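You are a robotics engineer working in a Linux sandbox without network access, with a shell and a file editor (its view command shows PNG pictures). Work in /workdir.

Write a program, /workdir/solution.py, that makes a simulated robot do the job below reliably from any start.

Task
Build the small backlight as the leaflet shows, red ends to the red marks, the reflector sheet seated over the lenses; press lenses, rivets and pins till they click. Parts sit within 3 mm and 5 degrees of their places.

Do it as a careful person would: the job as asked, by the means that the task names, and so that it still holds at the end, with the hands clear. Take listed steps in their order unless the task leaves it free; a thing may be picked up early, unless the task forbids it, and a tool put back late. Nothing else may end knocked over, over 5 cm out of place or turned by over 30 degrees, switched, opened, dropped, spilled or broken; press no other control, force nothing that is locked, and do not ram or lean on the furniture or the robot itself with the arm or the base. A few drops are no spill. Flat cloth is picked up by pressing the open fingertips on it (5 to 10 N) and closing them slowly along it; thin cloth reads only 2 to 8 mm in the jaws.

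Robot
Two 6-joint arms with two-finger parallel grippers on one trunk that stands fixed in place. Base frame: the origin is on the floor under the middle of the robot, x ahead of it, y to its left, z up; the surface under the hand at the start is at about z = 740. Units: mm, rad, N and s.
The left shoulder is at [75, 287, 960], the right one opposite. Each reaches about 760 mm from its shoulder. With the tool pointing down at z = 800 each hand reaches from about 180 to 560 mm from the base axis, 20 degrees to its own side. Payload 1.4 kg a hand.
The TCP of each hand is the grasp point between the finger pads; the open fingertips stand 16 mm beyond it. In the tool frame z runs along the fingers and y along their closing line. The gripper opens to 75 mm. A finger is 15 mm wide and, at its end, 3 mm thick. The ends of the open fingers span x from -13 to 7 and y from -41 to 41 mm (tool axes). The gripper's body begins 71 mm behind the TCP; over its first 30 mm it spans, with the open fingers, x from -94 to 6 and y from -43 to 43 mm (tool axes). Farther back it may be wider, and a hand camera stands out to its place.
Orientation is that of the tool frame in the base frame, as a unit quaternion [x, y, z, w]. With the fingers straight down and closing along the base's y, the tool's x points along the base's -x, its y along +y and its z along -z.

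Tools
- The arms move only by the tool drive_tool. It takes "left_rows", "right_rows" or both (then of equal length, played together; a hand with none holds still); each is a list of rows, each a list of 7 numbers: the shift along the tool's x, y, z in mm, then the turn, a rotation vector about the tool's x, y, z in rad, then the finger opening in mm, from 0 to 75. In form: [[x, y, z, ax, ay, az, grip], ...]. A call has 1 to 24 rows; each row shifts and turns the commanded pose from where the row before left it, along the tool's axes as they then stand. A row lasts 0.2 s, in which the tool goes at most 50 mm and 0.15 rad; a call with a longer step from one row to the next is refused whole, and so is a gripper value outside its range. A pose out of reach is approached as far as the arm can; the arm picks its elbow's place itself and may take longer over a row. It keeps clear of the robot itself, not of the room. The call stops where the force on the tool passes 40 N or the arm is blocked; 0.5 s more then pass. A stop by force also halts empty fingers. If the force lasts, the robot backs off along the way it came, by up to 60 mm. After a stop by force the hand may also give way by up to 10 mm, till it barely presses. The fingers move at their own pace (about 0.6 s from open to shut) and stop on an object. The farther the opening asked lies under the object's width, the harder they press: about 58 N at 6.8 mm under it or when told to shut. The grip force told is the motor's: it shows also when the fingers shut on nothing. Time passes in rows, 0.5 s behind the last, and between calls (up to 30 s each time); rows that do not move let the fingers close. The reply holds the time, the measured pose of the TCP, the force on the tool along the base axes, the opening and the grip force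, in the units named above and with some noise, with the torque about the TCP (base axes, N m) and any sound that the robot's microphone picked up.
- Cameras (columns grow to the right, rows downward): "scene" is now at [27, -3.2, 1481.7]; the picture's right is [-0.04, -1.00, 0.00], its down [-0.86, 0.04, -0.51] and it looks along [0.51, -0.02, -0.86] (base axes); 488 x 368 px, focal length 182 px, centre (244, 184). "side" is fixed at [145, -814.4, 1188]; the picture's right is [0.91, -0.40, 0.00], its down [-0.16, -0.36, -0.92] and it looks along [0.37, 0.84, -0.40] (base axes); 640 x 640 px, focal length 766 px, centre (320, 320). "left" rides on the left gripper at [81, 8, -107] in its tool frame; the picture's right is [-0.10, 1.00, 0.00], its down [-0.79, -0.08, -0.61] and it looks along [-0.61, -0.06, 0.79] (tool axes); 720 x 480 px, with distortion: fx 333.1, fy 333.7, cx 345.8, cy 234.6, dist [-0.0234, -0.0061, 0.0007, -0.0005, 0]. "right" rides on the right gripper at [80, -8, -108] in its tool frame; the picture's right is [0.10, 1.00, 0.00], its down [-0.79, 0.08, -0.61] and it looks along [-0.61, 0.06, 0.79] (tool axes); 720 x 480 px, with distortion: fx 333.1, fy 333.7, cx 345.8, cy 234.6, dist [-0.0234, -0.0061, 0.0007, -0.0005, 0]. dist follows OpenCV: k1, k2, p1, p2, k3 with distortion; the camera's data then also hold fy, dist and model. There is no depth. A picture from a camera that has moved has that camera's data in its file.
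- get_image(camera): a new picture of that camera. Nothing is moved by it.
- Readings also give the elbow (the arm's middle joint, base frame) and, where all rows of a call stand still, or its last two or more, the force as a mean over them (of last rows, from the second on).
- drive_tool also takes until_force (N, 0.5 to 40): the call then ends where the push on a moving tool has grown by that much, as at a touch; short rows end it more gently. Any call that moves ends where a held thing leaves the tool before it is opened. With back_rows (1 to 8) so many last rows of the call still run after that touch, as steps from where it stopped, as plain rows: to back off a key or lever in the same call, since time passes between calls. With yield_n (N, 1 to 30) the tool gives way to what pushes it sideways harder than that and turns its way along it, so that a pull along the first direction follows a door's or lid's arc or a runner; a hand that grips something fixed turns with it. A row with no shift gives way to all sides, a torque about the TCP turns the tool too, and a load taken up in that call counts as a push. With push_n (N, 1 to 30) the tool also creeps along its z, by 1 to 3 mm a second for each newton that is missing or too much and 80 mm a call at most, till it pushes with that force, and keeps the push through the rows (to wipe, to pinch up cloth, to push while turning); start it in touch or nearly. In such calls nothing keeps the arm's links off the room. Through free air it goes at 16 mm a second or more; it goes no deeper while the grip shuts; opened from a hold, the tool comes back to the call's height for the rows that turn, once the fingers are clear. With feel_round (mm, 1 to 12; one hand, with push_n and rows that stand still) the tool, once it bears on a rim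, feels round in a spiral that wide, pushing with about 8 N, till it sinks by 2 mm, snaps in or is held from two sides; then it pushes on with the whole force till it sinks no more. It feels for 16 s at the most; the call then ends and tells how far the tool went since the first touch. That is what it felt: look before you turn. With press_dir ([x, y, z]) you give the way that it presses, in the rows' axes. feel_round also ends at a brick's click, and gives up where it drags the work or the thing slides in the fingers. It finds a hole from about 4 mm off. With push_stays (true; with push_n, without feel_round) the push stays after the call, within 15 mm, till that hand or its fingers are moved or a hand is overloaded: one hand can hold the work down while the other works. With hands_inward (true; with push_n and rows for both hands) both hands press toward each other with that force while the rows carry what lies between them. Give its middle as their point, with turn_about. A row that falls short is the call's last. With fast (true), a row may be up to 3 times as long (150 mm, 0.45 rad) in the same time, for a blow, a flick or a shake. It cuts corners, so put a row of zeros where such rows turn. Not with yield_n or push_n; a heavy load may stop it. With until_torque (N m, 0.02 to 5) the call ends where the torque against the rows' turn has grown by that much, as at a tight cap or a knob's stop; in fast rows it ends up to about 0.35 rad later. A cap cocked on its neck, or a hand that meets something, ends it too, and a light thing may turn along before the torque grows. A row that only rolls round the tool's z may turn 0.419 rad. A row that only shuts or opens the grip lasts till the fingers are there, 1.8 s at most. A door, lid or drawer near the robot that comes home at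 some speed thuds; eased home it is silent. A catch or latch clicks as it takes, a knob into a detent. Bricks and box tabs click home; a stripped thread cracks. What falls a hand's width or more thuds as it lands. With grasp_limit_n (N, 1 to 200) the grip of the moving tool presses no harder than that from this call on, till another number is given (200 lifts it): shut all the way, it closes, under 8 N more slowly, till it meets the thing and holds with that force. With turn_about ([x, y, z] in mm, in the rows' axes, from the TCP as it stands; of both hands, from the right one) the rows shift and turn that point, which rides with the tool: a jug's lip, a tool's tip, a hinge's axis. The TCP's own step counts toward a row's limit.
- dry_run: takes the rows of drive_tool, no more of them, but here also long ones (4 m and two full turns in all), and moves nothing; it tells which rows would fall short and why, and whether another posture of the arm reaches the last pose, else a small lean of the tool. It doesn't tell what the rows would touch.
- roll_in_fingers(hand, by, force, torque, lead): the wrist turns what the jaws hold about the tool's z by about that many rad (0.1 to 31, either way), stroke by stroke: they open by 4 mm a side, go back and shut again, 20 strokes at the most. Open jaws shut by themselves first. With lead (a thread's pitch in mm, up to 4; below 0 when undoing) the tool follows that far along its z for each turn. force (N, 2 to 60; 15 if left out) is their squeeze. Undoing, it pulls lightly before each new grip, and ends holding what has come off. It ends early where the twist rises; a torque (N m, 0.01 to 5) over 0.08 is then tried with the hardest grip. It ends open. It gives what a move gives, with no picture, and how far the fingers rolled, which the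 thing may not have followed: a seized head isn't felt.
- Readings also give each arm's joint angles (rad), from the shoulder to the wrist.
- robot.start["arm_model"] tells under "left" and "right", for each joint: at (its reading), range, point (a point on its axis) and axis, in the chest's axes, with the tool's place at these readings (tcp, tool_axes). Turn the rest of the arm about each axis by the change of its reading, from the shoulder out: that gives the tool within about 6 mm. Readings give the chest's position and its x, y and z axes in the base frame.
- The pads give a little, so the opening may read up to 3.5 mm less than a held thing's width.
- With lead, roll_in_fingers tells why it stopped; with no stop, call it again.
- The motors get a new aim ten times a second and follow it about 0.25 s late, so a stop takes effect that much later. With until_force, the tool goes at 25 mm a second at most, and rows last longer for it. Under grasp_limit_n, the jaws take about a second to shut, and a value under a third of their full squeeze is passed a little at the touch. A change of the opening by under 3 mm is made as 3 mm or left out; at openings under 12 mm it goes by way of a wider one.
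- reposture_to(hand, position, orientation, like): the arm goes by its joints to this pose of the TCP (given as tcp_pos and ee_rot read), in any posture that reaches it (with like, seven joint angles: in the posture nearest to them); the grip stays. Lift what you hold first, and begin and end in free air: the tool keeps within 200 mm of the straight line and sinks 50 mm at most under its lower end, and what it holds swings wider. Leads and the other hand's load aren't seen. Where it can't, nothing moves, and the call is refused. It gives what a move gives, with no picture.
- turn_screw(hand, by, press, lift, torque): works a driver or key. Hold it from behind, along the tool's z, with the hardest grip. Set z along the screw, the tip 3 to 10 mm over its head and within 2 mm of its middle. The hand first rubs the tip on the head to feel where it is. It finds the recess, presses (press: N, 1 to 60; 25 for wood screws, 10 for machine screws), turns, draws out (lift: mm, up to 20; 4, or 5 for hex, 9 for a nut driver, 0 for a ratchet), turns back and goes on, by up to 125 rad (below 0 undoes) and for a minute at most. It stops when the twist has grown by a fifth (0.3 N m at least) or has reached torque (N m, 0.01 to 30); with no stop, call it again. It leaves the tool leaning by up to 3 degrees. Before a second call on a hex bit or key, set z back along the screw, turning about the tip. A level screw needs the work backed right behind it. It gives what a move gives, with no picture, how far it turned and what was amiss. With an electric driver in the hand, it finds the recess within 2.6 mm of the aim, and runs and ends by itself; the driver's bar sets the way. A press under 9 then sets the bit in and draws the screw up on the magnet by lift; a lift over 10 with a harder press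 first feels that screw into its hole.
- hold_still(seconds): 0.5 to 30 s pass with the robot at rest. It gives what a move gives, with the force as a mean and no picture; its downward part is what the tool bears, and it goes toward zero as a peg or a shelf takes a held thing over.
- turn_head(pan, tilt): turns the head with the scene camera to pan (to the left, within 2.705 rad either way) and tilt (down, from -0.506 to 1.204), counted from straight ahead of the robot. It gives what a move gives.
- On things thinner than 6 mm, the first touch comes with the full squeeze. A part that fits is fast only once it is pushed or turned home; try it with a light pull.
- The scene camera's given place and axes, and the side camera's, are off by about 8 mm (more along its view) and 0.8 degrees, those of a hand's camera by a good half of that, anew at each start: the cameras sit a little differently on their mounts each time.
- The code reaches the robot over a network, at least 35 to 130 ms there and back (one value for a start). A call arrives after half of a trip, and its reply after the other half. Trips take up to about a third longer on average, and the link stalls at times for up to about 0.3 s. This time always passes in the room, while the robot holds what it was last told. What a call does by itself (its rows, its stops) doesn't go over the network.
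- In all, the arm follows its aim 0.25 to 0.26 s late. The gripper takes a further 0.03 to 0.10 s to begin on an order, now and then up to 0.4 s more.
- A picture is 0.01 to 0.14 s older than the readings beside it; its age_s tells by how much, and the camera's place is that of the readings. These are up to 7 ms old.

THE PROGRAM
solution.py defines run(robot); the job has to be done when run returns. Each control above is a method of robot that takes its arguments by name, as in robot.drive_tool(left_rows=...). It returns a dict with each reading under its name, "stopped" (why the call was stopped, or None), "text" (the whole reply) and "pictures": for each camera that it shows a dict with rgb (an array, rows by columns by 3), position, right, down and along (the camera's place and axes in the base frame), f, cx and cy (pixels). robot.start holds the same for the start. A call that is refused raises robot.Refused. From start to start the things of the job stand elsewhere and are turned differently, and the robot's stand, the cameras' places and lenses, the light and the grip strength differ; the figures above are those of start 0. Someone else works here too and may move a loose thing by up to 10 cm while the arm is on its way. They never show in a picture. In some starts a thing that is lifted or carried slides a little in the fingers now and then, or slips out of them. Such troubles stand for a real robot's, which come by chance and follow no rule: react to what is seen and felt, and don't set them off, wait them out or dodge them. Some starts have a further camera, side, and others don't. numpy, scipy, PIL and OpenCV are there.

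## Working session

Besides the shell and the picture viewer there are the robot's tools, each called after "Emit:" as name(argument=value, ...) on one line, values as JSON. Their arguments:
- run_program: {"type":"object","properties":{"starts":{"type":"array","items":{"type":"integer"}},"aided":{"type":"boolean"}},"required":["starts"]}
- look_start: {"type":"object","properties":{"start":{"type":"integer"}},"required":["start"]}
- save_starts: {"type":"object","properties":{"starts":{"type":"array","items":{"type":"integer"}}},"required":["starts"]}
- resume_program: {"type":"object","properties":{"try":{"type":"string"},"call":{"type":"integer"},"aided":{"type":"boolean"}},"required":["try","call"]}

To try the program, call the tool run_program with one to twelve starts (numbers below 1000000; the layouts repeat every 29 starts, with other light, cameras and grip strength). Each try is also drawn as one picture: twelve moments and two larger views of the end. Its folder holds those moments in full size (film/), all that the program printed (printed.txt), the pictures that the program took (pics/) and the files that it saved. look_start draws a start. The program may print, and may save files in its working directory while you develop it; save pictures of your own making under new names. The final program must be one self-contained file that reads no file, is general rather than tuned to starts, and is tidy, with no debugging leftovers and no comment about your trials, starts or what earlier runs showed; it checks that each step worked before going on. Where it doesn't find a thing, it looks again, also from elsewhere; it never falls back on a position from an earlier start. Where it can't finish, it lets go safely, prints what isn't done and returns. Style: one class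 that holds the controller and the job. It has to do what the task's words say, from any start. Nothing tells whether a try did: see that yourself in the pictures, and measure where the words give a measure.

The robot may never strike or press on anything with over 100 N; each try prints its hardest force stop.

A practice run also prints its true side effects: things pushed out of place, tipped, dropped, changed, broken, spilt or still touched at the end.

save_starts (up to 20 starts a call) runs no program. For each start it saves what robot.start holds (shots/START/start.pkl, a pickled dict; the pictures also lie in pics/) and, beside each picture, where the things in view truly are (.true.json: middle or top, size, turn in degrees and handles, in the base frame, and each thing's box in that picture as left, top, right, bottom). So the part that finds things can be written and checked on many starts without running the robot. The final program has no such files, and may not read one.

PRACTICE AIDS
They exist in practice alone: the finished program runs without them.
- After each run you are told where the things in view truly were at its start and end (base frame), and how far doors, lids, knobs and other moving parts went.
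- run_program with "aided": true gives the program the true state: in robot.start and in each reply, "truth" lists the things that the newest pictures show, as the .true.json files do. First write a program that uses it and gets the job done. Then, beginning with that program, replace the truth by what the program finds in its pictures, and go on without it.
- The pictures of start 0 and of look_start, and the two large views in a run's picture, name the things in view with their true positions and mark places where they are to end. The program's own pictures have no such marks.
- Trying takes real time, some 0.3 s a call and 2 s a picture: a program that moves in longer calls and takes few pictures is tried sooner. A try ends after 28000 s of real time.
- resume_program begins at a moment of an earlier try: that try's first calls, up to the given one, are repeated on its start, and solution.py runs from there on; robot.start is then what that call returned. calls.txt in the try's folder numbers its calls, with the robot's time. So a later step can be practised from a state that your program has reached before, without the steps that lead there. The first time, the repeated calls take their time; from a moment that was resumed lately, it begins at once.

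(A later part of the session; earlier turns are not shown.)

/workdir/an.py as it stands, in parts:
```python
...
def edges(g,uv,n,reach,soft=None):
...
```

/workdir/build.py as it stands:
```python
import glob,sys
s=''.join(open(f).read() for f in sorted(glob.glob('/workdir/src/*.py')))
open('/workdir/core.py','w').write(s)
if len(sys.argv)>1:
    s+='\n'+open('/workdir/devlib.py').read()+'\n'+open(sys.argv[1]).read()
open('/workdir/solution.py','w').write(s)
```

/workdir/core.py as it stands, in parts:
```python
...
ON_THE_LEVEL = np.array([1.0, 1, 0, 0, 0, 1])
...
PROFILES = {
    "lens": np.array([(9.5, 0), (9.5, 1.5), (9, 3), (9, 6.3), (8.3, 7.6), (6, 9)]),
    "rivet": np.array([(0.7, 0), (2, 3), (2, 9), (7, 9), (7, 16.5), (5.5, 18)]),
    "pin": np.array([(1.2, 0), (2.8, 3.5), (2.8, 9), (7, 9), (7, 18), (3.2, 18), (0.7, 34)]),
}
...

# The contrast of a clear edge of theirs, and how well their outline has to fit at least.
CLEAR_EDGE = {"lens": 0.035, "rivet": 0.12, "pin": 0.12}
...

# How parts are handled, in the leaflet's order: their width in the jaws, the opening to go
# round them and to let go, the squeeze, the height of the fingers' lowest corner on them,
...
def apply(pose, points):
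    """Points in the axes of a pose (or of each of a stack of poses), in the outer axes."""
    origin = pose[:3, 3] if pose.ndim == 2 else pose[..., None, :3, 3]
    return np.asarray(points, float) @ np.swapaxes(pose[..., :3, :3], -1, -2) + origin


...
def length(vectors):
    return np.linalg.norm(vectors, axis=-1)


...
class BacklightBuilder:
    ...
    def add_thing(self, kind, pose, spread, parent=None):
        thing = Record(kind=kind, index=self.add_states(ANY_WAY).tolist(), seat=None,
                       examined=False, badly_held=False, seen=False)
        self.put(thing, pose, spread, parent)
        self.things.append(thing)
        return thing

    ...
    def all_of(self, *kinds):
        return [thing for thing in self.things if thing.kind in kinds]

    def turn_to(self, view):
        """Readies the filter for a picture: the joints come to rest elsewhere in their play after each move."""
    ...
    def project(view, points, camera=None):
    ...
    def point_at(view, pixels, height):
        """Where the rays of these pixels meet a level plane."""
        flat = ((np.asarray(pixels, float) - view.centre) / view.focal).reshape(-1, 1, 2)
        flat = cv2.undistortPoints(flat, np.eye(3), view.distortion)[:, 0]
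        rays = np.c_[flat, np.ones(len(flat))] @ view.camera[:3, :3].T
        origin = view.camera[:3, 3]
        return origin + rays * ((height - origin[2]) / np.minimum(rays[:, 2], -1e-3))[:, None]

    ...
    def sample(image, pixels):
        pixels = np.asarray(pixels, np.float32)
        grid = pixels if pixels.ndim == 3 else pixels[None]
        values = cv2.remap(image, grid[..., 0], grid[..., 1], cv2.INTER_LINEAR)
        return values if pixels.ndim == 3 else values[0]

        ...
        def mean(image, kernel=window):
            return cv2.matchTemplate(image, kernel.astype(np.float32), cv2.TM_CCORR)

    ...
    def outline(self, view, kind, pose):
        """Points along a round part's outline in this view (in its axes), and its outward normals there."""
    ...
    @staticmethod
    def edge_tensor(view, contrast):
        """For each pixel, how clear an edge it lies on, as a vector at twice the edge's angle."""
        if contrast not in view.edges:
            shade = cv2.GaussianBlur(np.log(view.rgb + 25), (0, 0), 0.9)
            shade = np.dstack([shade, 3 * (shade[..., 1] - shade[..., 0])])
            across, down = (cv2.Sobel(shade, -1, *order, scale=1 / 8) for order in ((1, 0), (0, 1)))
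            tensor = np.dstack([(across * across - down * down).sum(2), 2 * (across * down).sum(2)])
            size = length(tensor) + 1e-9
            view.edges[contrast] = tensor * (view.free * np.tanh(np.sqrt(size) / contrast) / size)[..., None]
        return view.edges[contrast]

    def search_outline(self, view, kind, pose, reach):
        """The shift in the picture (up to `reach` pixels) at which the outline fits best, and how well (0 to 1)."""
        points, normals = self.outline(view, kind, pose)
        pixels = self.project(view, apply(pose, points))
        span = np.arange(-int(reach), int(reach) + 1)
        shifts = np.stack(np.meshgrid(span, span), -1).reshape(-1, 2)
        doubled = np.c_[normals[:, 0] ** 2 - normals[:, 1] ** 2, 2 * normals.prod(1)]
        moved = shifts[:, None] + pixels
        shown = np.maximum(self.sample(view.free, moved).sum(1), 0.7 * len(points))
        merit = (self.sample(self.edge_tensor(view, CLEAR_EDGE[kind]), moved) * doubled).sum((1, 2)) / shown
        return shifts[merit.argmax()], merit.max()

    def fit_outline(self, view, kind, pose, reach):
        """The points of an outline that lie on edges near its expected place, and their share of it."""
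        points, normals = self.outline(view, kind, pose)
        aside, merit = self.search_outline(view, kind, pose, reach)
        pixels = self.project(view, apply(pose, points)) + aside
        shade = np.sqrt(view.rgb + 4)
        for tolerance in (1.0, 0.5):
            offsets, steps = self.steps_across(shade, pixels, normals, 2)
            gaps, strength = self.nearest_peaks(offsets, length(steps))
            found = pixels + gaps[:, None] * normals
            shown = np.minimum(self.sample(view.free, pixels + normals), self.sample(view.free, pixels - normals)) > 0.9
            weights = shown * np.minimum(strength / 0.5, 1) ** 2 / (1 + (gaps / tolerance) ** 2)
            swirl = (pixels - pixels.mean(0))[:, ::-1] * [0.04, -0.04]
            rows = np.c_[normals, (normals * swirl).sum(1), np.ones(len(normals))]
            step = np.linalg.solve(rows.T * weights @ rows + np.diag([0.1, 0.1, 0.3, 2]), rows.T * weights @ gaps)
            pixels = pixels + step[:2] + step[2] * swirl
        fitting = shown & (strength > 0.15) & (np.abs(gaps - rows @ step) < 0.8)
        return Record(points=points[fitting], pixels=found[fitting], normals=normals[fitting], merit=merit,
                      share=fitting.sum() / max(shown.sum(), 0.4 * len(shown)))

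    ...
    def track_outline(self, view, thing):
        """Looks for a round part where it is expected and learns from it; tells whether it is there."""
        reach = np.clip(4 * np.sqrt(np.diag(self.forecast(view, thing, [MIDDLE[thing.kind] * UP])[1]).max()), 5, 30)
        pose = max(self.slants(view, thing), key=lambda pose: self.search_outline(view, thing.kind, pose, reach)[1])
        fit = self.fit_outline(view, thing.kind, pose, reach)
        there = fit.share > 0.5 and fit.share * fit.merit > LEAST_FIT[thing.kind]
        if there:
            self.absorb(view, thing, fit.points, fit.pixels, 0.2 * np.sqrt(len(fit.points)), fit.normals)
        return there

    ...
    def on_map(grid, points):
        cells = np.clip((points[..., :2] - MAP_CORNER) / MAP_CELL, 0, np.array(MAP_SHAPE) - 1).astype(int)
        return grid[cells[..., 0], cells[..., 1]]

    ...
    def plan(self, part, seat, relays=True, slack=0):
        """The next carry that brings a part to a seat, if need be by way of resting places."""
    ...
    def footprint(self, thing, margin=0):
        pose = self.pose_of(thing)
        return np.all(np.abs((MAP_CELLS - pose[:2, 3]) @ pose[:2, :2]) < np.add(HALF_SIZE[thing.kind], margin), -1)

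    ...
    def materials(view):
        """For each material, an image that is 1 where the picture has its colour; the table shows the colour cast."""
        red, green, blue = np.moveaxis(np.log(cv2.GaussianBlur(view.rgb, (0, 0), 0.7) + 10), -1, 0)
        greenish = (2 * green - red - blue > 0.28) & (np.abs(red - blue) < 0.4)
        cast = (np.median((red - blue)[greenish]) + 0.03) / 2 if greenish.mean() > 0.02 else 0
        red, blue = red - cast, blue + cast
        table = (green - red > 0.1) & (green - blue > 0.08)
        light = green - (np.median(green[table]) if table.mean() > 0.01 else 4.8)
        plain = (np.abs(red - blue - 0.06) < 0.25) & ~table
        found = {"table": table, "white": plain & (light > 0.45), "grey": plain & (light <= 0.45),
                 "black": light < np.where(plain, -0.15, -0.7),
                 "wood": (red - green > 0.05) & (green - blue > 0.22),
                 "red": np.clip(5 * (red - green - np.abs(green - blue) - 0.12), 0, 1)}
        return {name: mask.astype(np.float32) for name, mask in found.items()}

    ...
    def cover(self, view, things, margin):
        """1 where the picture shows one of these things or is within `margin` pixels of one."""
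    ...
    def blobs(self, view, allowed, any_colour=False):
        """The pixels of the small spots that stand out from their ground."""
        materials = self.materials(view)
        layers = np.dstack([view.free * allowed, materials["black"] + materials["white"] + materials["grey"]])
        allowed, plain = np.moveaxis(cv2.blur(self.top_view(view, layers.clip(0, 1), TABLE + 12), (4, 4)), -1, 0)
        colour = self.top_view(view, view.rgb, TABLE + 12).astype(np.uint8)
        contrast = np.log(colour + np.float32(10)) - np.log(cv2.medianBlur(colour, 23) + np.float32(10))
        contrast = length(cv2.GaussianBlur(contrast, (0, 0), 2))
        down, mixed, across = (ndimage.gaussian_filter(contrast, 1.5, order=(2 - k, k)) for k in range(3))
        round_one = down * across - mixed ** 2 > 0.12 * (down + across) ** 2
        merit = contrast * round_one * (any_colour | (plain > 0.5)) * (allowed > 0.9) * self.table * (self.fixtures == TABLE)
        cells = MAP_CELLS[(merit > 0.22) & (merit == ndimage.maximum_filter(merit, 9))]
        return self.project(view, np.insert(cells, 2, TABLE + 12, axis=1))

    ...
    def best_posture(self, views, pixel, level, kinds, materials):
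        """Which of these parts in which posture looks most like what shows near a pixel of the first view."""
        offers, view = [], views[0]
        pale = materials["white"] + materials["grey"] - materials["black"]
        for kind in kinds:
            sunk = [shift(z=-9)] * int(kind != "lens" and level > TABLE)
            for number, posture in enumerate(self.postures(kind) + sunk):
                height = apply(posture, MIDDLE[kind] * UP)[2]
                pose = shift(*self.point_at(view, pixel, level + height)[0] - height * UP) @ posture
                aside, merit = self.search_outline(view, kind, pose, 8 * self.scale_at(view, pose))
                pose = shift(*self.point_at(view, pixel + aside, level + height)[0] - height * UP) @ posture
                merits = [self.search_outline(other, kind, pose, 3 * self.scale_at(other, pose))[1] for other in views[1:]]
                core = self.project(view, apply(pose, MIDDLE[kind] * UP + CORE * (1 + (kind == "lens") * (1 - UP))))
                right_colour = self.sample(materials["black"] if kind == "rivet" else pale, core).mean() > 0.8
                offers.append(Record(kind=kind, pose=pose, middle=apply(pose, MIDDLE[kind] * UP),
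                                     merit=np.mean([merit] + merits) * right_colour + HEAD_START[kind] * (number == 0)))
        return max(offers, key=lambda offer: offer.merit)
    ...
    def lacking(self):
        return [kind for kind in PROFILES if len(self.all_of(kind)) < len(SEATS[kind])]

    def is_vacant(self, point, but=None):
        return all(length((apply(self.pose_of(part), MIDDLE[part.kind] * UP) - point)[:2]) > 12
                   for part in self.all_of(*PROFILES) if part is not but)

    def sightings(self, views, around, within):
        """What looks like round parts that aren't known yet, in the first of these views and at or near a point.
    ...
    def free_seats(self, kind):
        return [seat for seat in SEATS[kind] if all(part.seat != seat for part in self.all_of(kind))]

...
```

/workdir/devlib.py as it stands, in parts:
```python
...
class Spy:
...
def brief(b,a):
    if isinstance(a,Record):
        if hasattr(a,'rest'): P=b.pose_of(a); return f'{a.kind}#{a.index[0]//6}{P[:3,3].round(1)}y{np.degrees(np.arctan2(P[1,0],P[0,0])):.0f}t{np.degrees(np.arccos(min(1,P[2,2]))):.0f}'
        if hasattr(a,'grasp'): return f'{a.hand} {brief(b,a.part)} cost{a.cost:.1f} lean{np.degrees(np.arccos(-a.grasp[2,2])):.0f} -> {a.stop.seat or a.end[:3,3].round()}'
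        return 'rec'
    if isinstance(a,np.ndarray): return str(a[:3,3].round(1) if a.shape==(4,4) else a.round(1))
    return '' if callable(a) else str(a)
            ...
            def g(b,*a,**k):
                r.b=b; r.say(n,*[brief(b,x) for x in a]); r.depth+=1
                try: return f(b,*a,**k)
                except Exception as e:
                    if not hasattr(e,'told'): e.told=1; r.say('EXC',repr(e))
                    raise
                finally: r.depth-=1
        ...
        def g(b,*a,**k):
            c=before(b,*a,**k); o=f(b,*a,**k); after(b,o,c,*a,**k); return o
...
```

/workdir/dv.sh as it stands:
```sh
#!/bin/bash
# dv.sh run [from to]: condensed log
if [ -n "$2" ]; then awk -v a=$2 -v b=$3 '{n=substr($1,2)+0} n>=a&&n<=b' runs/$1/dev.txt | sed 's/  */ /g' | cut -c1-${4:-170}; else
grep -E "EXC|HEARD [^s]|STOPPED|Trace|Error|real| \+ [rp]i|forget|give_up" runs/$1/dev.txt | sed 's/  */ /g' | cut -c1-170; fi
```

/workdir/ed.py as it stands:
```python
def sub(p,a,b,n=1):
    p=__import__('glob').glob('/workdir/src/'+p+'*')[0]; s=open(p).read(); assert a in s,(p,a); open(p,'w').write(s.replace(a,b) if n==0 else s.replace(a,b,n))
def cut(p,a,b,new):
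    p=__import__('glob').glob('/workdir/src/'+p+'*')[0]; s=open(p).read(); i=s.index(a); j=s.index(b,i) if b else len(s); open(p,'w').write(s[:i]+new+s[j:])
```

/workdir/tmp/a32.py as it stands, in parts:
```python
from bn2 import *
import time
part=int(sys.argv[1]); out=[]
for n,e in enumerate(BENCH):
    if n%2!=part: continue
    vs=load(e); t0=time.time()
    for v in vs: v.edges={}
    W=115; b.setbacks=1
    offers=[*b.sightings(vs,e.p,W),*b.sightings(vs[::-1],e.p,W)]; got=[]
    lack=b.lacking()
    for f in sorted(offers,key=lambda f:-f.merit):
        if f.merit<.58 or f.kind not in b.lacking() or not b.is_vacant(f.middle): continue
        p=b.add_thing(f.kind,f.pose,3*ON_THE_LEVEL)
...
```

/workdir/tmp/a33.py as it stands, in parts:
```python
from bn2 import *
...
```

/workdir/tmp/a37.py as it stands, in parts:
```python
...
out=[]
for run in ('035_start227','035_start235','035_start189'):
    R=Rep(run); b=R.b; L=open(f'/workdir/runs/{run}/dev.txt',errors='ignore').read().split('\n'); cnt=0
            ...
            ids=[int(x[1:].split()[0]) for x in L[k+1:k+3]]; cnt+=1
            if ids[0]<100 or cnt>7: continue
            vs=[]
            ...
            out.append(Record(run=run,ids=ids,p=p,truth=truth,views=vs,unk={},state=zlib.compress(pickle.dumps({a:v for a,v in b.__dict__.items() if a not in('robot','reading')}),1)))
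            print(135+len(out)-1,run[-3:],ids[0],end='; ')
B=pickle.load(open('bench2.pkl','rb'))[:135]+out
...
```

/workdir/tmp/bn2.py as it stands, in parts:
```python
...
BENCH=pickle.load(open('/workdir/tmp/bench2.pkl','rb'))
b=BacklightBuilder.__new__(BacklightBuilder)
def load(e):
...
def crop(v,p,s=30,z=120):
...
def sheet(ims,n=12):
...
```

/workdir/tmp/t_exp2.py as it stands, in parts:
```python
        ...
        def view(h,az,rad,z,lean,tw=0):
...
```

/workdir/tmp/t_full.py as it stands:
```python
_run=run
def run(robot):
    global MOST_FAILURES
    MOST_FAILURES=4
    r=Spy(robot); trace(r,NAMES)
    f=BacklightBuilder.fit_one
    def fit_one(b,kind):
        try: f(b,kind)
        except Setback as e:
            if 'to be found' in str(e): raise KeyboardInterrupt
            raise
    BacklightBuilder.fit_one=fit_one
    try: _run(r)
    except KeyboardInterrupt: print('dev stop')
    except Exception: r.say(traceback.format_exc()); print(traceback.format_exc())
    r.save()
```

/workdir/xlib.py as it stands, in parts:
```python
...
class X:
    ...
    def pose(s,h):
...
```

View /workdir/tmp/m.png

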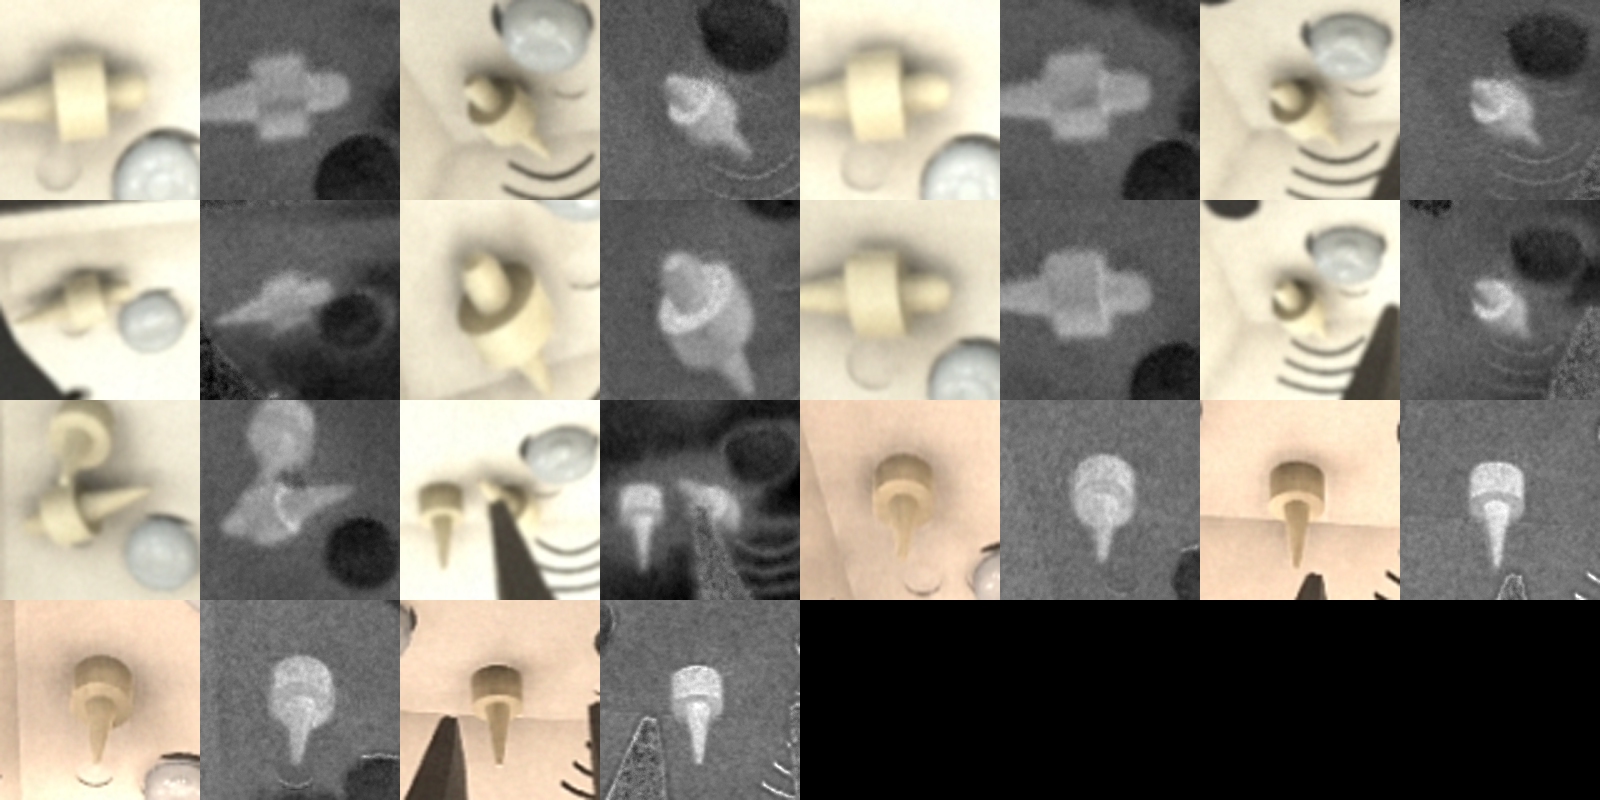

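```bash
cd /workdir/tmp && export PYTHONPATH=$PYTHONPATH:.:.. && cat >> a33.py <<'EOF'
print('pins',sum(g.kind=='pin' and g.ok for g in G),np.percentile([g.m for g in G if g.kind=='pin' and g.n<135],[0,10,25,50,75]))
print([(g.n,*map(int,g.mid),round(g.tilt),float(round(g.m,2))) for g in G if g.kind=='pin' and g.n>=135])
EOF
python3 a33.py | tail -2; cd ..; cat > tmp/e5.py <<'EOF'
from ed import *
cut('00','''# The contrast of a clear edge''','''# How parts are handled''','''# How they show: the contrast of a clear edge, how much a yellow tint counts toward it, how well their
# outline has to fit at least, the head start of the upright posture, and the materials that they never look like.
SHOWING = {
    "lens": Record(edge=0.035, tint=0, fit=0.36, start=-0.04, never=("black", "table", "wood", "red")),
    "rivet": Record(edge=0.12, tint=0, fit=0.29, start=0.06, never=("light",)),
    "pin": Record(edge=0.12, tint=6, fit=0.29, start=0.06, never=("black", "table")),
}
CORE = 3.0 * np.vstack([np.eye(3), -np.eye(3)])

''')
sub('35','def edge_tensor(view, contrast):','def edge_tensor(view, kind):')
sub('35','if contrast not in view.edges','if kind not in view.edges')
sub('35','''            shade = np.dstack([shade, 3 * (shade[..., 1] - shade[..., 0])])
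''','''            shade = np.dstack([shade, np.diff(shade) * np.float32([3, SHOWING[kind].tint])])
''')
sub('35','''view.edges[contrast] = tensor * (view.free * np.tanh(np.sqrt(size) / contrast) / size)[..., None]
        return view.edges[contrast]''','''view.edges[kind] = tensor * (view.free * np.tanh(np.sqrt(size) / SHOWING[kind].edge) / size)[..., None]
        return view.edges[kind]''')
sub('35','CLEAR_EDGE[kind])','kind)')
sub('35','LEAST_FIT[thing.kind]','SHOWING[thing.kind].fit')
sub('35','''        shade = np.sqrt(view.rgb + 4)
''','''        shade = np.dstack([np.sqrt(view.rgb + 4), 4 * SHOWING[kind].tint * np.diff(np.log(view.rgb[..., 1:] + 60))])
''')
sub('50','''        return {name: mask.astype(np.float32) for name, mask in found.items()}''','''        return {name: mask.astype(np.float32) for name, mask in {**found, "light": ~found["black"]}.items()}''')
sub('50','''        pale = materials["white"] + materials["grey"] - materials["black"]
''','')
sub('50','''self.sample(materials["black"] if kind == "rivet" else pale, core).mean() > 0.8''','''sum(self.sample(materials[name], core).mean() for name in SHOWING[kind].never) < 0.2''')
sub('50','HEAD_START[kind]','SHOWING[kind].start')
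sub('50','''        contrast = length(cv2.GaussianBlur(contrast, (0, 0), 2))
''','''        tint = SHOWING["pin"].tint * (contrast[..., 1] - contrast[..., 2]) * self.footprint(*self.all_of("sheet"))
        contrast = length(cv2.GaussianBlur(np.dstack([contrast, tint]), (0, 0), 2))
''')
EOF
PYTHONPATH=. python3 tmp/e5.py; cd tmp; (python3 a32.py 0 & sleep 3; python3 a32.py 1; wait); python3 a33.py | grep -v "^[a-z]* \(9.\|1[01].\) .*'lens', 1[5-8]"
```

```text
pins 2 [0.64 0.65 0.66 0.68 0.7 ]
[]
time 4.657481656909662 30.463624477386475
lens TP 40 [0.58 0.65 0.66 0.67 0.68 0.69]
rivet TP 15 [0.71 0.75 0.79 0.83 0.85 0.87]
pin TP 0 []
bad 118 rivet 0.92 True [259.  75. 754.] 0 [((262.0, 73.0, 749.0), 'rivet', 180)]
bad 119 rivet 0.91 True [263.  76. 754.] 0 [((264.0, 73.0, 749.0), 'rivet', 180)]
bad 120 rivet 0.92 True [263.  75. 754.] 0 [((263.0, 72.0, 749.0), 'rivet', 180)]
bad 121 rivet 0.89 True [260.  73. 754.] 0 [((264.0, 72.0, 749.0), 'rivet', 180)]
bad 128 pin 0.66 True [342.  52. 747.] 90 []
miss 64 (489.0, -71.0, 744.0) ('lens', 0) 94
miss 170 (451.0, -74.0, 744.0) ('lens', 180) 62
pins 2 [0.66 0.66 0.67 0.69 0.71]
[]
```

```bash
cd /workdir/tmp && export PYTHONPATH=$PYTHONPATH:.:.. && cat > a39.py <<'EOF'
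from bn2 import *
ims=[]
for n,ps in ((144,[(373,112,758)]),(146,[(373,112,758)]),(151,[(441,116,758)]),(162,[(520,1,758)])):
    vs=load(BENCH[n])
    for p in ps:
      for V in (vs,vs[::-1]):
        v0=V[0]; px=b.project(v0,np.array(p,float)); B=b.blobs(v0,1-b.cover(v0,b.all_of(*PROFILES),1)); B2=b.blobs(v0,1,True)
        f=b.best_posture(V,px,751,['pin'],b.materials(v0)); print(n,length(B-px).min().round(),length(B2-px).min().round(),round(f.merit,2),f.middle,f.pose[2,2].round(1),np.array([(x.merit,x.share) for x in [b.fit_outline(v,'pin',f.pose,5) for v in V]]).ravel())
        for v in V:
            c=crop(v,f.middle,40,200)
            for q in (b.project(v,apply(f.pose,b.outline(v,'pin',f.pose)[0]))-b.project(v,f.middle))*2.5+99.5: cv2.circle(c,tuple(q.round().astype(int)),1,(255,0,0),-1)
            ims.append(c)
sheet(ims,8)
EOF
python3 a39.py
```

```text
144 4.0 4.0 0.54 [373.76 108.24 758.  ] 0.0 [0.51 0.8  0.57 0.75]
144 8.0 5.0 0.54 [372.53 108.05 758.  ] 0.0 [0.61 0.8  0.5  0.79]
146 8.0 8.0 0.5 [373.67 108.51 758.  ] 0.0 [0.42 0.74 0.53 0.76]
146 6.0 3.0 0.48 [373.58 108.15 758.  ] 0.0 [0.54 0.77 0.43 0.74]
151 4.0 8.0 0.42 [446.67 110.   758.  ] 0.0 [0.35 0.78 0.52 0.59]
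151 8.0 10.0 0.43 [446.76 108.39 758.  ] 0.0 [0.52 0.59 0.34 0.81]
162 44.0 9.0 0.69 [520.13   2.1  755.5 ] 1.0 [0.75 0.89 0.63 0.83]
162 49.0 10.0 0.68 [518.8    0.59 755.5 ] 1.0 [0.61 0.83 0.75 0.86]
```

View /workdir/tmp/m.png

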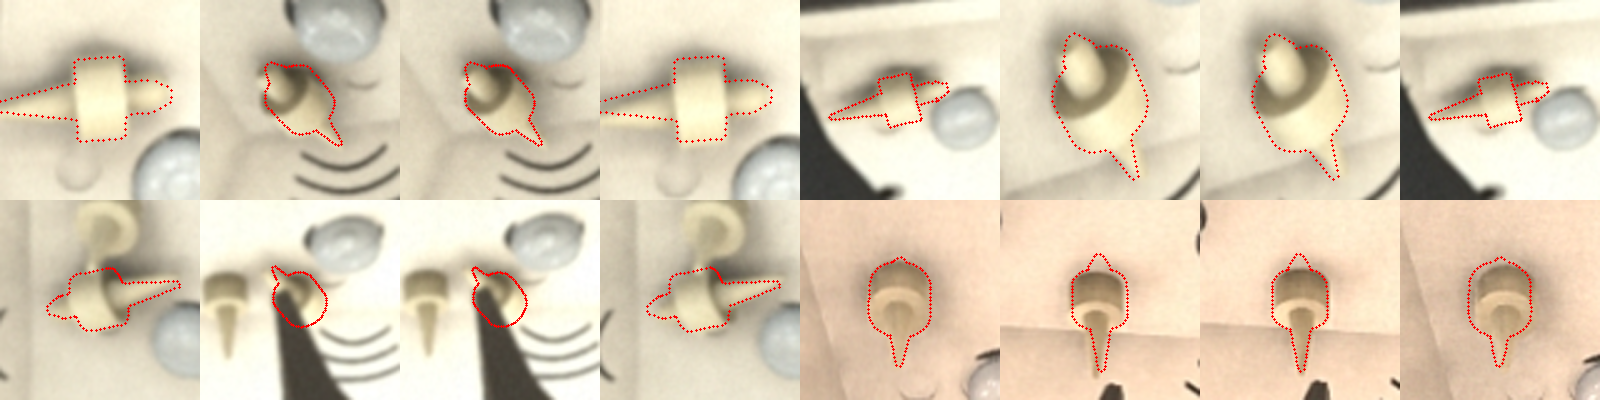

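```bash
cd /workdir/tmp && export PYTHONPATH=$PYTHONPATH:.:.. && sed -e "s/for run in ('035_start227','035_start235','035_start189')/for run in ('035_start227','035_start235','035_start189','035_start220','032_start162','032_start169','033_start160','033_start177')/" -e "s/if ids\[0\]<100 or cnt>7/if ids[0]>85/" -e "s/\[:135\]/[:177]/" -e "s/print(135+len(out)-1,run\[-3:\],ids\[0\],end='; ')/pass/" a37.py > a37b.py && python3 a37b.py; cd ..; cat > tmp/e6.py <<'EOF'
from ed import *
sub('00','tint=6','tint=12')
sub('35','4 * SHOWING[kind].tint','2 * SHOWING[kind].tint')
sub('50','''        tint = SHOWING["pin"].tint * (contrast[..., 1] - contrast[..., 2]) * self.footprint(*self.all_of("sheet"))
''','''        on_sheet = self.footprint(*self.all_of("sheet"), -20)
        tint = 6 * (contrast[..., 1] - contrast[..., 2]) * on_sheet
''')
sub('50','(any_colour | (plain > 0.5))','(any_colour | on_sheet | (plain > 0.5))')
EOF
PYTHONPATH=. python3 tmp/e6.py; cd tmp; sed -i 's/g.n<135\]/g.n>=177]/; s/g.n>=135\]/135<=g.n<177]/' a33.py; sed -i 's/W=115; b.setbacks=1/W=115 if n<177 else 80; b.setbacks=n<177/' a32.py; (python3 a32.py 0 & sleep 3; python3 a32.py 1; wait); python3 a33.py | grep -v "^[a-z]* \(9.\|1[01].\) .*'lens', 1[5-8]"
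```

```text
Still running in the background as job /tmp/bash_jobs.1000/d5713a64ab96 (pid 12527).
```

```bash
cat /tmp/bash_jobs.1000/d5713a64ab96/std*
```

```text
time 5.253787957474777 34.79636001586914
lens TP 40 [0.58 0.65 0.66 0.67 0.68 0.69]
rivet TP 47 [0.71 0.72 0.75 0.75 0.79 0.83]
pin TP 0 []
bad 118 rivet 0.92 True [259.  75. 754.] 0 [((262.0, 73.0, 749.0), 'rivet', 180)]
bad 119 rivet 0.91 True [263.  76. 754.] 0 [((264.0, 73.0, 749.0), 'rivet', 180)]
bad 120 rivet 0.92 True [263.  75. 754.] 0 [((263.0, 72.0, 749.0), 'rivet', 180)]
bad 121 rivet 0.89 True [260.  73. 754.] 0 [((264.0, 72.0, 749.0), 'rivet', 180)]
bad 128 pin 0.67 True [342.  52. 747.] 90 []
bad 144 pin 0.68 True [373. 108. 758.] 90 []
bad 145 pin 0.66 True [373. 108. 758.] 90 []
bad 146 pin 0.64 True [374. 108. 758.] 90 []
bad 151 pin 0.63 True [373. 108. 758.] 90 []
bad 152 pin 0.63 True [372. 107. 758.] 90 []
bad 152 pin 0.59 True [447. 110. 758.] 90 []
bad 178 pin 0.67 True [497.  22. 754.] 0 []
miss 64 (489.0, -71.0, 744.0) ('lens', 0) 94
miss 170 (451.0, -74.0, 744.0) ('lens', 180) 62
pins 40 [0.67 0.72 0.85 0.92 0.95]
[(144, 373, 108, 758, 90, 0.68), (145, 372, 107, 758, 90, 0.66), (146, 373, 108, 758, 90, 0.64), (151, 372, 108, 758, 90, 0.63), (152, 371, 107, 758, 90, 0.63), (152, 446, 109, 758, 90, 0.59)]
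```

```bash
cd /workdir/tmp && export PYTHONPATH=$PYTHONPATH:.:.. && python3 a39.py | tail -2; cat > a40.py <<'EOF'
from bn2 import *
for n in (152,162,163,164):
    e=BENCH[n]; vs=load(e); b.setbacks=1
    offers=[*b.sightings(vs,e.p,115),*b.sightings(vs[::-1],e.p,115)]
    print(n,[(f.kind,f.middle.round(),round(f.merit,2)) for f in offers])
    for f in sorted(offers,key=lambda f:-f.merit):
        if f.merit<.58 or f.kind not in b.lacking() or not b.is_vacant(f.middle): continue
        p=b.add_thing(f.kind,f.pose,3*ON_THE_LEVEL)
        for v in vs: b.turn_to(v); p.examined|=b.track_outline(v,p)
        for sl in (0,.5,1): print(sl,brief(b,b.plan(p,b.free_seats('pin')[0],slack=sl)))
    if n>160:
        for v in vs:
            px=b.project(v,np.array([520,1,756.])); cv=b.cover(v,b.all_of(*PROFILES),1); print(b.sample(cv,[px]),[(length(B-px).min()) for B in (b.blobs(v,1-cv),b.blobs(v,1))],b.on_map(b.fixtures,b.point_at(v,px,752)))
EOF
python3 a40.py
```

```text
162 44.0 9.0 0.79 [520.13   2.1  755.5 ] 1.0 [0.88 0.89 0.7  0.83]
162 49.0 7.0 0.78 [518.8    0.59 755.5 ] 1.0 [0.69 0.83 0.88 0.86]
152 [('pin', array([374., 108., 758.]), np.float64(0.58)), ('pin', array([447., 110., 758.]), np.float64(0.59)), ('pin', array([372., 107., 758.]), np.float64(0.63)), ('pin', array([446., 109., 758.]), np.float64(0.58))]
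0 right pin#32[368.1 120.1 758. ]y-71t90 cost25.4 lean38 -> [ 25. -75.   3.]
0.5 right pin#32[368.1 120.1 758. ]y-71t90 cost25.4 lean38 -> [ 25. -75.   3.]
1 right pin#32[368.1 120.1 758. ]y-71t90 cost25.4 lean38 -> [ 25. -75.   3.]
0 left pin#33[454.4  98.2 758. ]y127t90 cost34.7 lean90 -> [267. 184. 747.]
0.5 left pin#33[454.4  98.2 758. ]y127t90 cost34.7 lean90 -> [267. 184. 747.]
1 left pin#33[454.4  98.2 758. ]y127t90 cost30.9 lean90 -> [267. 184. 747.]
162 []
[1.] [np.float64(45.34101799865512), np.float64(7.221074088805072)] [740.]
[1.] [np.float64(47.899138782932994), np.float64(7.326986798880805)] [740.]
163 []
[1.] [np.float64(38.59513550875598), np.float64(7.002090541773711)] [740.]
[1.] [np.float64(40.2037714892336), np.float64(6.844760236698664)] [740.]
164 []
[1.] [np.float64(51.78767896582826), np.float64(8.791788487575186)] [740.]
[1.] [np.float64(33.033846164251116), np.float64(4.95268301203692)] [740.]
```

```bash
cd /workdir && ./dv.sh 035_start235 855 1050 100 | grep -v "mv\|look" | head -30; ./dv.sh 035_start235 884 900 40 | grep look; ls runs/035_start235/film | tail -3; python3 sh.py 035_start235 872 885 
```

```text
[856 1560s] grip (0, 50) 12.5 [ 576.9 -362.1 753.7]
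[857 1562s] deliver right pin#24[ 575. -361.4 778.2]y2t0 cost0.4 lean32 -> (69.0, 0.0, 3.5)
[860 1566s] DROP pin [540. 17. 799.] []
[860 1566s] EXC RuntimeError('fake: the held thing left the tool')
[860 1566s] withdraw
[863 1569s] grip (20,) 19.9 [539.5 18.1 814.7]
[863 1569s] forget pin#24[537.4 16.5 740. ]y0t0
[863 1569s] take_stock
[866 1576s] inspect pan#9[521.9 127. 740. ]y-91t0
[868 1581s] fit_one pin
[868 1581s] search ['pin']
[870 1587s] examine [537.4 16.5 752. ]
[874 1596s] examine [519.5 32.2 746. ]
[878 1611s] examine [521.9 127.2 746. ]
[882 1625s] examine [407. -41. 752.]
[887 1647s] examine [524.3 222.2 746. ]
[892 1663s] examine [ 505.2 -205.1 746. ]
[897 1683s] examine [ 600.2 -205.3 746. ]
[901 1692s] examine [ 410.2 -204.9 746. ]
[907 1707s] examine [550.1 -59.5 747. ]
[911 1716s] examine [761.9 21.2 747. ]
[954 1836s] examine [550.6 -59.2 747. ]
[981 1913s] examine [ 947.9 -170.2 747. ]
[991 1942s] examine [759.3 297.2 747. ]
[1017 2010s] examine [ 842.4 -177.7 747. ]
[1025 2033s] pick left pin#29[ 309. -246.7 740. ]y-1t0 cost1.2 lean36 -> (69.0, 0.0, 3.5)
[1035 2050s] grip (0, 50) 12.5 [ 309.1 -249.7 755.3]
[1036 2051s] deliver left pin#29[ 308.5 -247.6 778.5]y-1t0 cost0.9 lean36 -> (69.0, 0.0, 3.5)
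[1038 2055s] load w 12.5 [-0.53 -0.01 -0.04 -0.17 1.41 0.13] pin#29:74/0.30/d0.4
[1040 2057s] load w 12.5 [-0.42 -0.01 0. -0.29 2.7 0.22] pin#29:69/0.27/d0.4
[885 1642s] look right pan#9:3/0.21/d0.5
[887 1647s] look right pan#9:4/0.22/d2.6
[890 1658s] look left pan#9:6/0.24/d0.9 
[892 1663s] look left pan#9:5/0.43/d1.4 
[895 1679s] look right board#11:8/0.07/d
[897 1683s] look right board#11:5/0.12/d
[899 1689s] look right sheet#10:3/0.17/d
09_1587s.png
10_1860s.png
11_2079s.png
```

View /workdir/tmp/m.png

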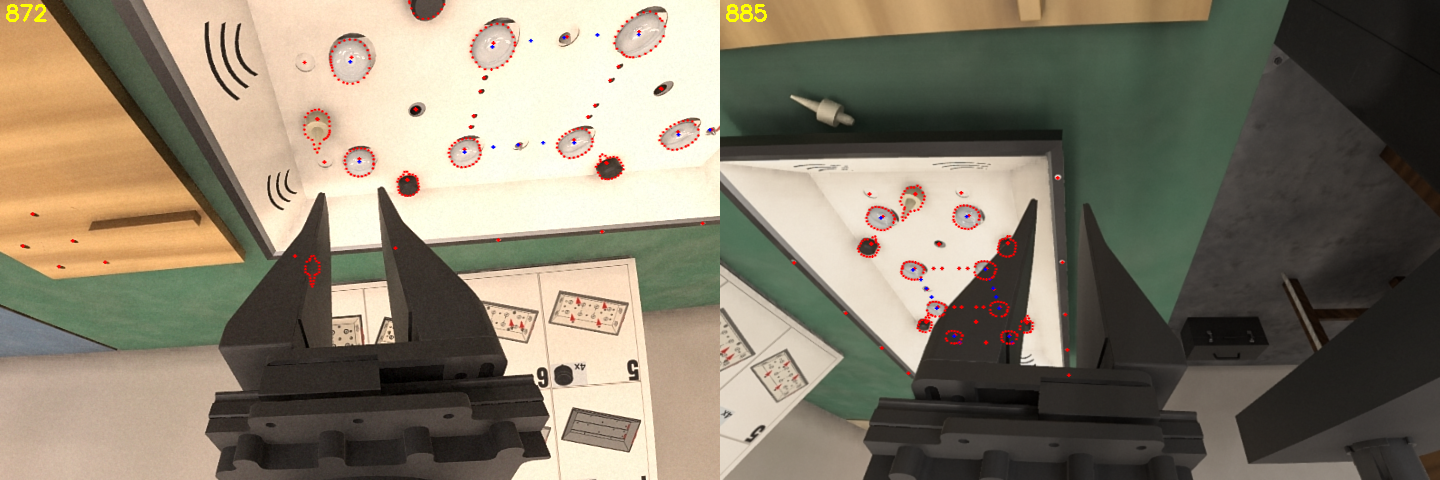

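```bash
cd /workdir && for f in runs/0*/dev.txt; do if grep -aq "STOPPED.*left the tool" $f; then echo $f $(grep -ac "grip (0" $f) picks; grep -a "grip (0\|STOPPED.*left the tool\| pick \| deliver " $f | grep -a -B3 STOPPED | tr -s ' ' | cut -c1-100; fi; done; echo; cat runs/0*/dev.txt | grep -a " deliver " | awk '{for(i=1;i<=NF;i++) if($i=="deliver"){split($(i+2),a,"#"); n[a[1]]++}} END{for(k in n) print k,n[k]}'
```

```text
runs/019_start62/dev.txt 3 picks
[127 250s] pick right pin#27[ 787.9 -324.1 740. ]y0t0 cost22.4 lean58 -> [363. 215. 740.]
[138 271s] grip (0, 50) 11.7 [ 792.6 -323.8 754.3]
[140 272s] deliver right pin#27[ 786.5 -326.3 774.8]y-3t1 cost10.8 lean59 -> [363. 215. 740.]
[140 275s] STOPPED stopped in row 1 (right hand): the held thing left the tool; the commanded pose i
runs/020_start98/dev.txt 22 picks
[274 409s] pick left lens#20[ 433.7 -114.7 761. ]y-4t0 cost0.8 lean28 -> (-35.0, 34.0, 11.0)
[283 421s] grip (0, 50) 17.6 [ 435.3 -115.8 762.2]
[284 422s] deliver left lens#20[ 434.5 -114. 800.7]y-3t0 cost6.3 lean28 -> [-35. 0. 11.]
[290 431s] STOPPED stopped in row 2 (left hand): the held thing left the tool; the commanded pose is
runs/025_start109/dev.txt 33 picks
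[107 235s] deliver right strip#13[ 504.3 -170. 799.3]y-0t0 cost9.2 lean10 -> [319. 87. 740.]
[115 248s] pick left strip#13[319. 87. 740.]y90t0 cost2.1 lean10 -> (0.0, -34.0, 8.0)
[124 265s] grip (0, 30) 16.8 [317.7 73.9 741.5]
[124 267s] STOPPED stopped in row 5 (left hand): the held thing left the tool; the commanded pose is
runs/025_start94/dev.txt 31 picks
[78 212s] pick left strip#12[506.3 27.7 762. ]y-0t0 cost2.0 lean15 -> (0.0, 34.0, 8.0)
[85 223s] grip (0, 30) 16.8 [492.8 27.3 761.5]
[85 226s] STOPPED stopped in row 5 (left hand): the held thing left the tool; the commanded pose is 
runs/032_start162/dev.txt 24 picks
[371 569s] pick right lens#19[ 368.1 -265.9 761. ]y0t0 cost0.5 lean20 -> (-103.0, -34.0, 11.0)
[378 582s] grip (0, 50) 17.6 [ 370.2 -265.6 762.6]
[379 583s] deliver right lens#19[ 368.6 -266.4 799.5]y0t0 cost6.9 lean20 -> [-103. 0. 11.]
[379 587s] STOPPED stopped in row 10 (right hand): the held thing left the tool; the commanded pose 
runs/032_start169/dev.txt 31 picks
[306 521s] pick left lens#17[418.5 199.7 751. ]y43t0 cost0.0 lean8 -> (35.0, -34.0, 11.0)
[312 528s] grip (0, 50) 17.7 [420.8 199. 753.2]
[313 529s] deliver left lens#17[420.4 198.9 789.6]y43t0 cost0.0 lean8 -> (35.0, -34.0, 11.0)
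[315 533s] STOPPED stopped in row 4 (left hand): the held thing left the tool; the commanded pose is

strip 87
pin 75
lens 482
sheet 31
rivet 160
```

```bash
cd /workdir && ./dv.sh 035_start235 907 911 40 | grep look;  ./dv.sh 035_start220 90 103 140 | grep "look\|DROP\|find" | head -5; python3 sh.py 035_start235 909 911 -r; cp tmp/m.png tmp/m1.png; python3 -c "
import cv2,numpy as np
a=cv2.imread('tmp/m1.png'); s=cv2.imread('start0/pics/000_side.png'); cv2.imwrite('tmp/m.png',np.hstack([a,s[80:560]])[:,:])"
```

```text
[907 1707s] look right sheet#10:6/0.38/d
[909 1712s] look right pan#9:3/0.51/d1.0
[911 1716s] look right sheet#10:5/0.23/d
[91 204s] DROP strip [490. 106. 818.] [([465.0, 137.0, 751.0], 12.0, 0), ([494.0, 44.0, 743.0], 7.0, 0)]
[96 212s] find_large strip#13[489.8 107.6 740. ]y0t0 rec
[98 222s] look right ('strip', True) pan#9:6/0.10/d2.3 sheet#10:3/0.10/d1.0 pin#28:67/0.28/d0.1 pin#29:67/0.26/d0.0 strip#13:5/0.22/d7.7
```

View /workdir/tmp/m.png

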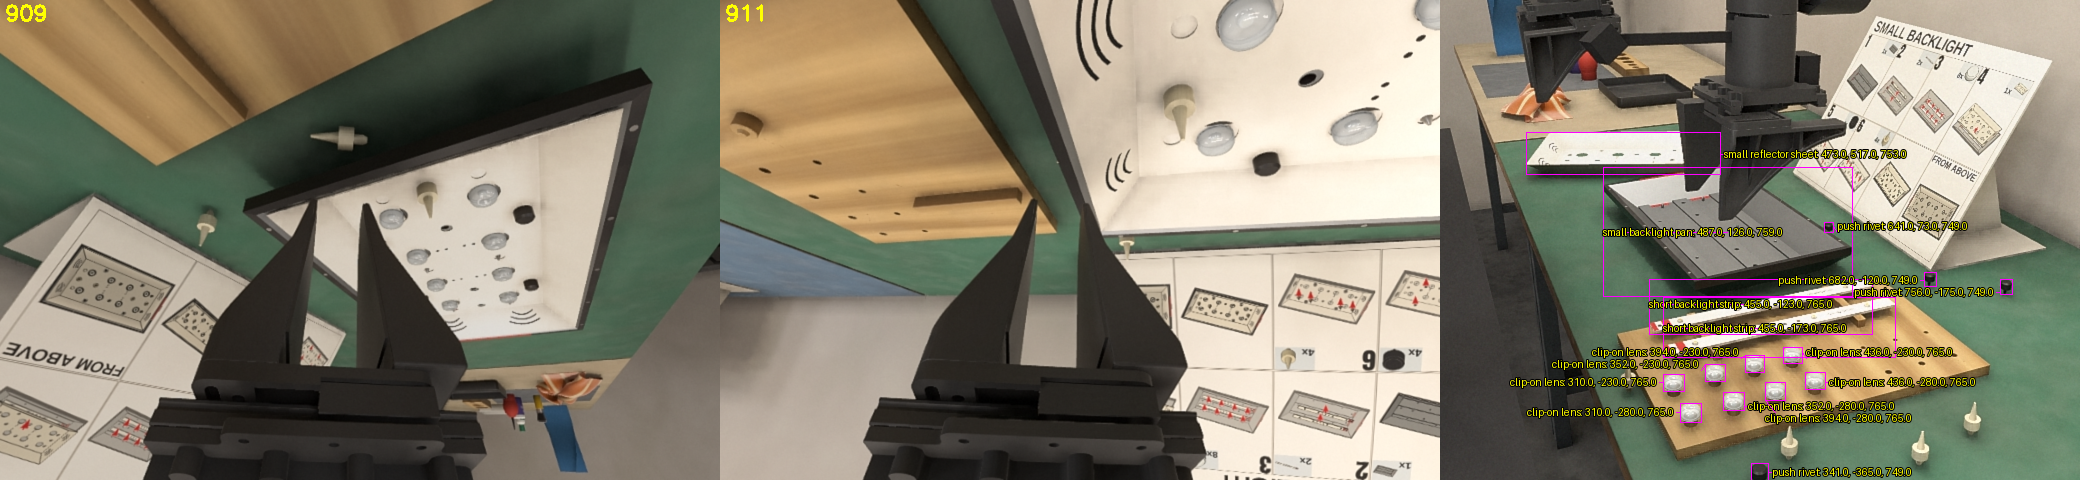

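```bash
cd /workdir && python3 build.py tmp/t_full.py
```

```text
(no output)
```

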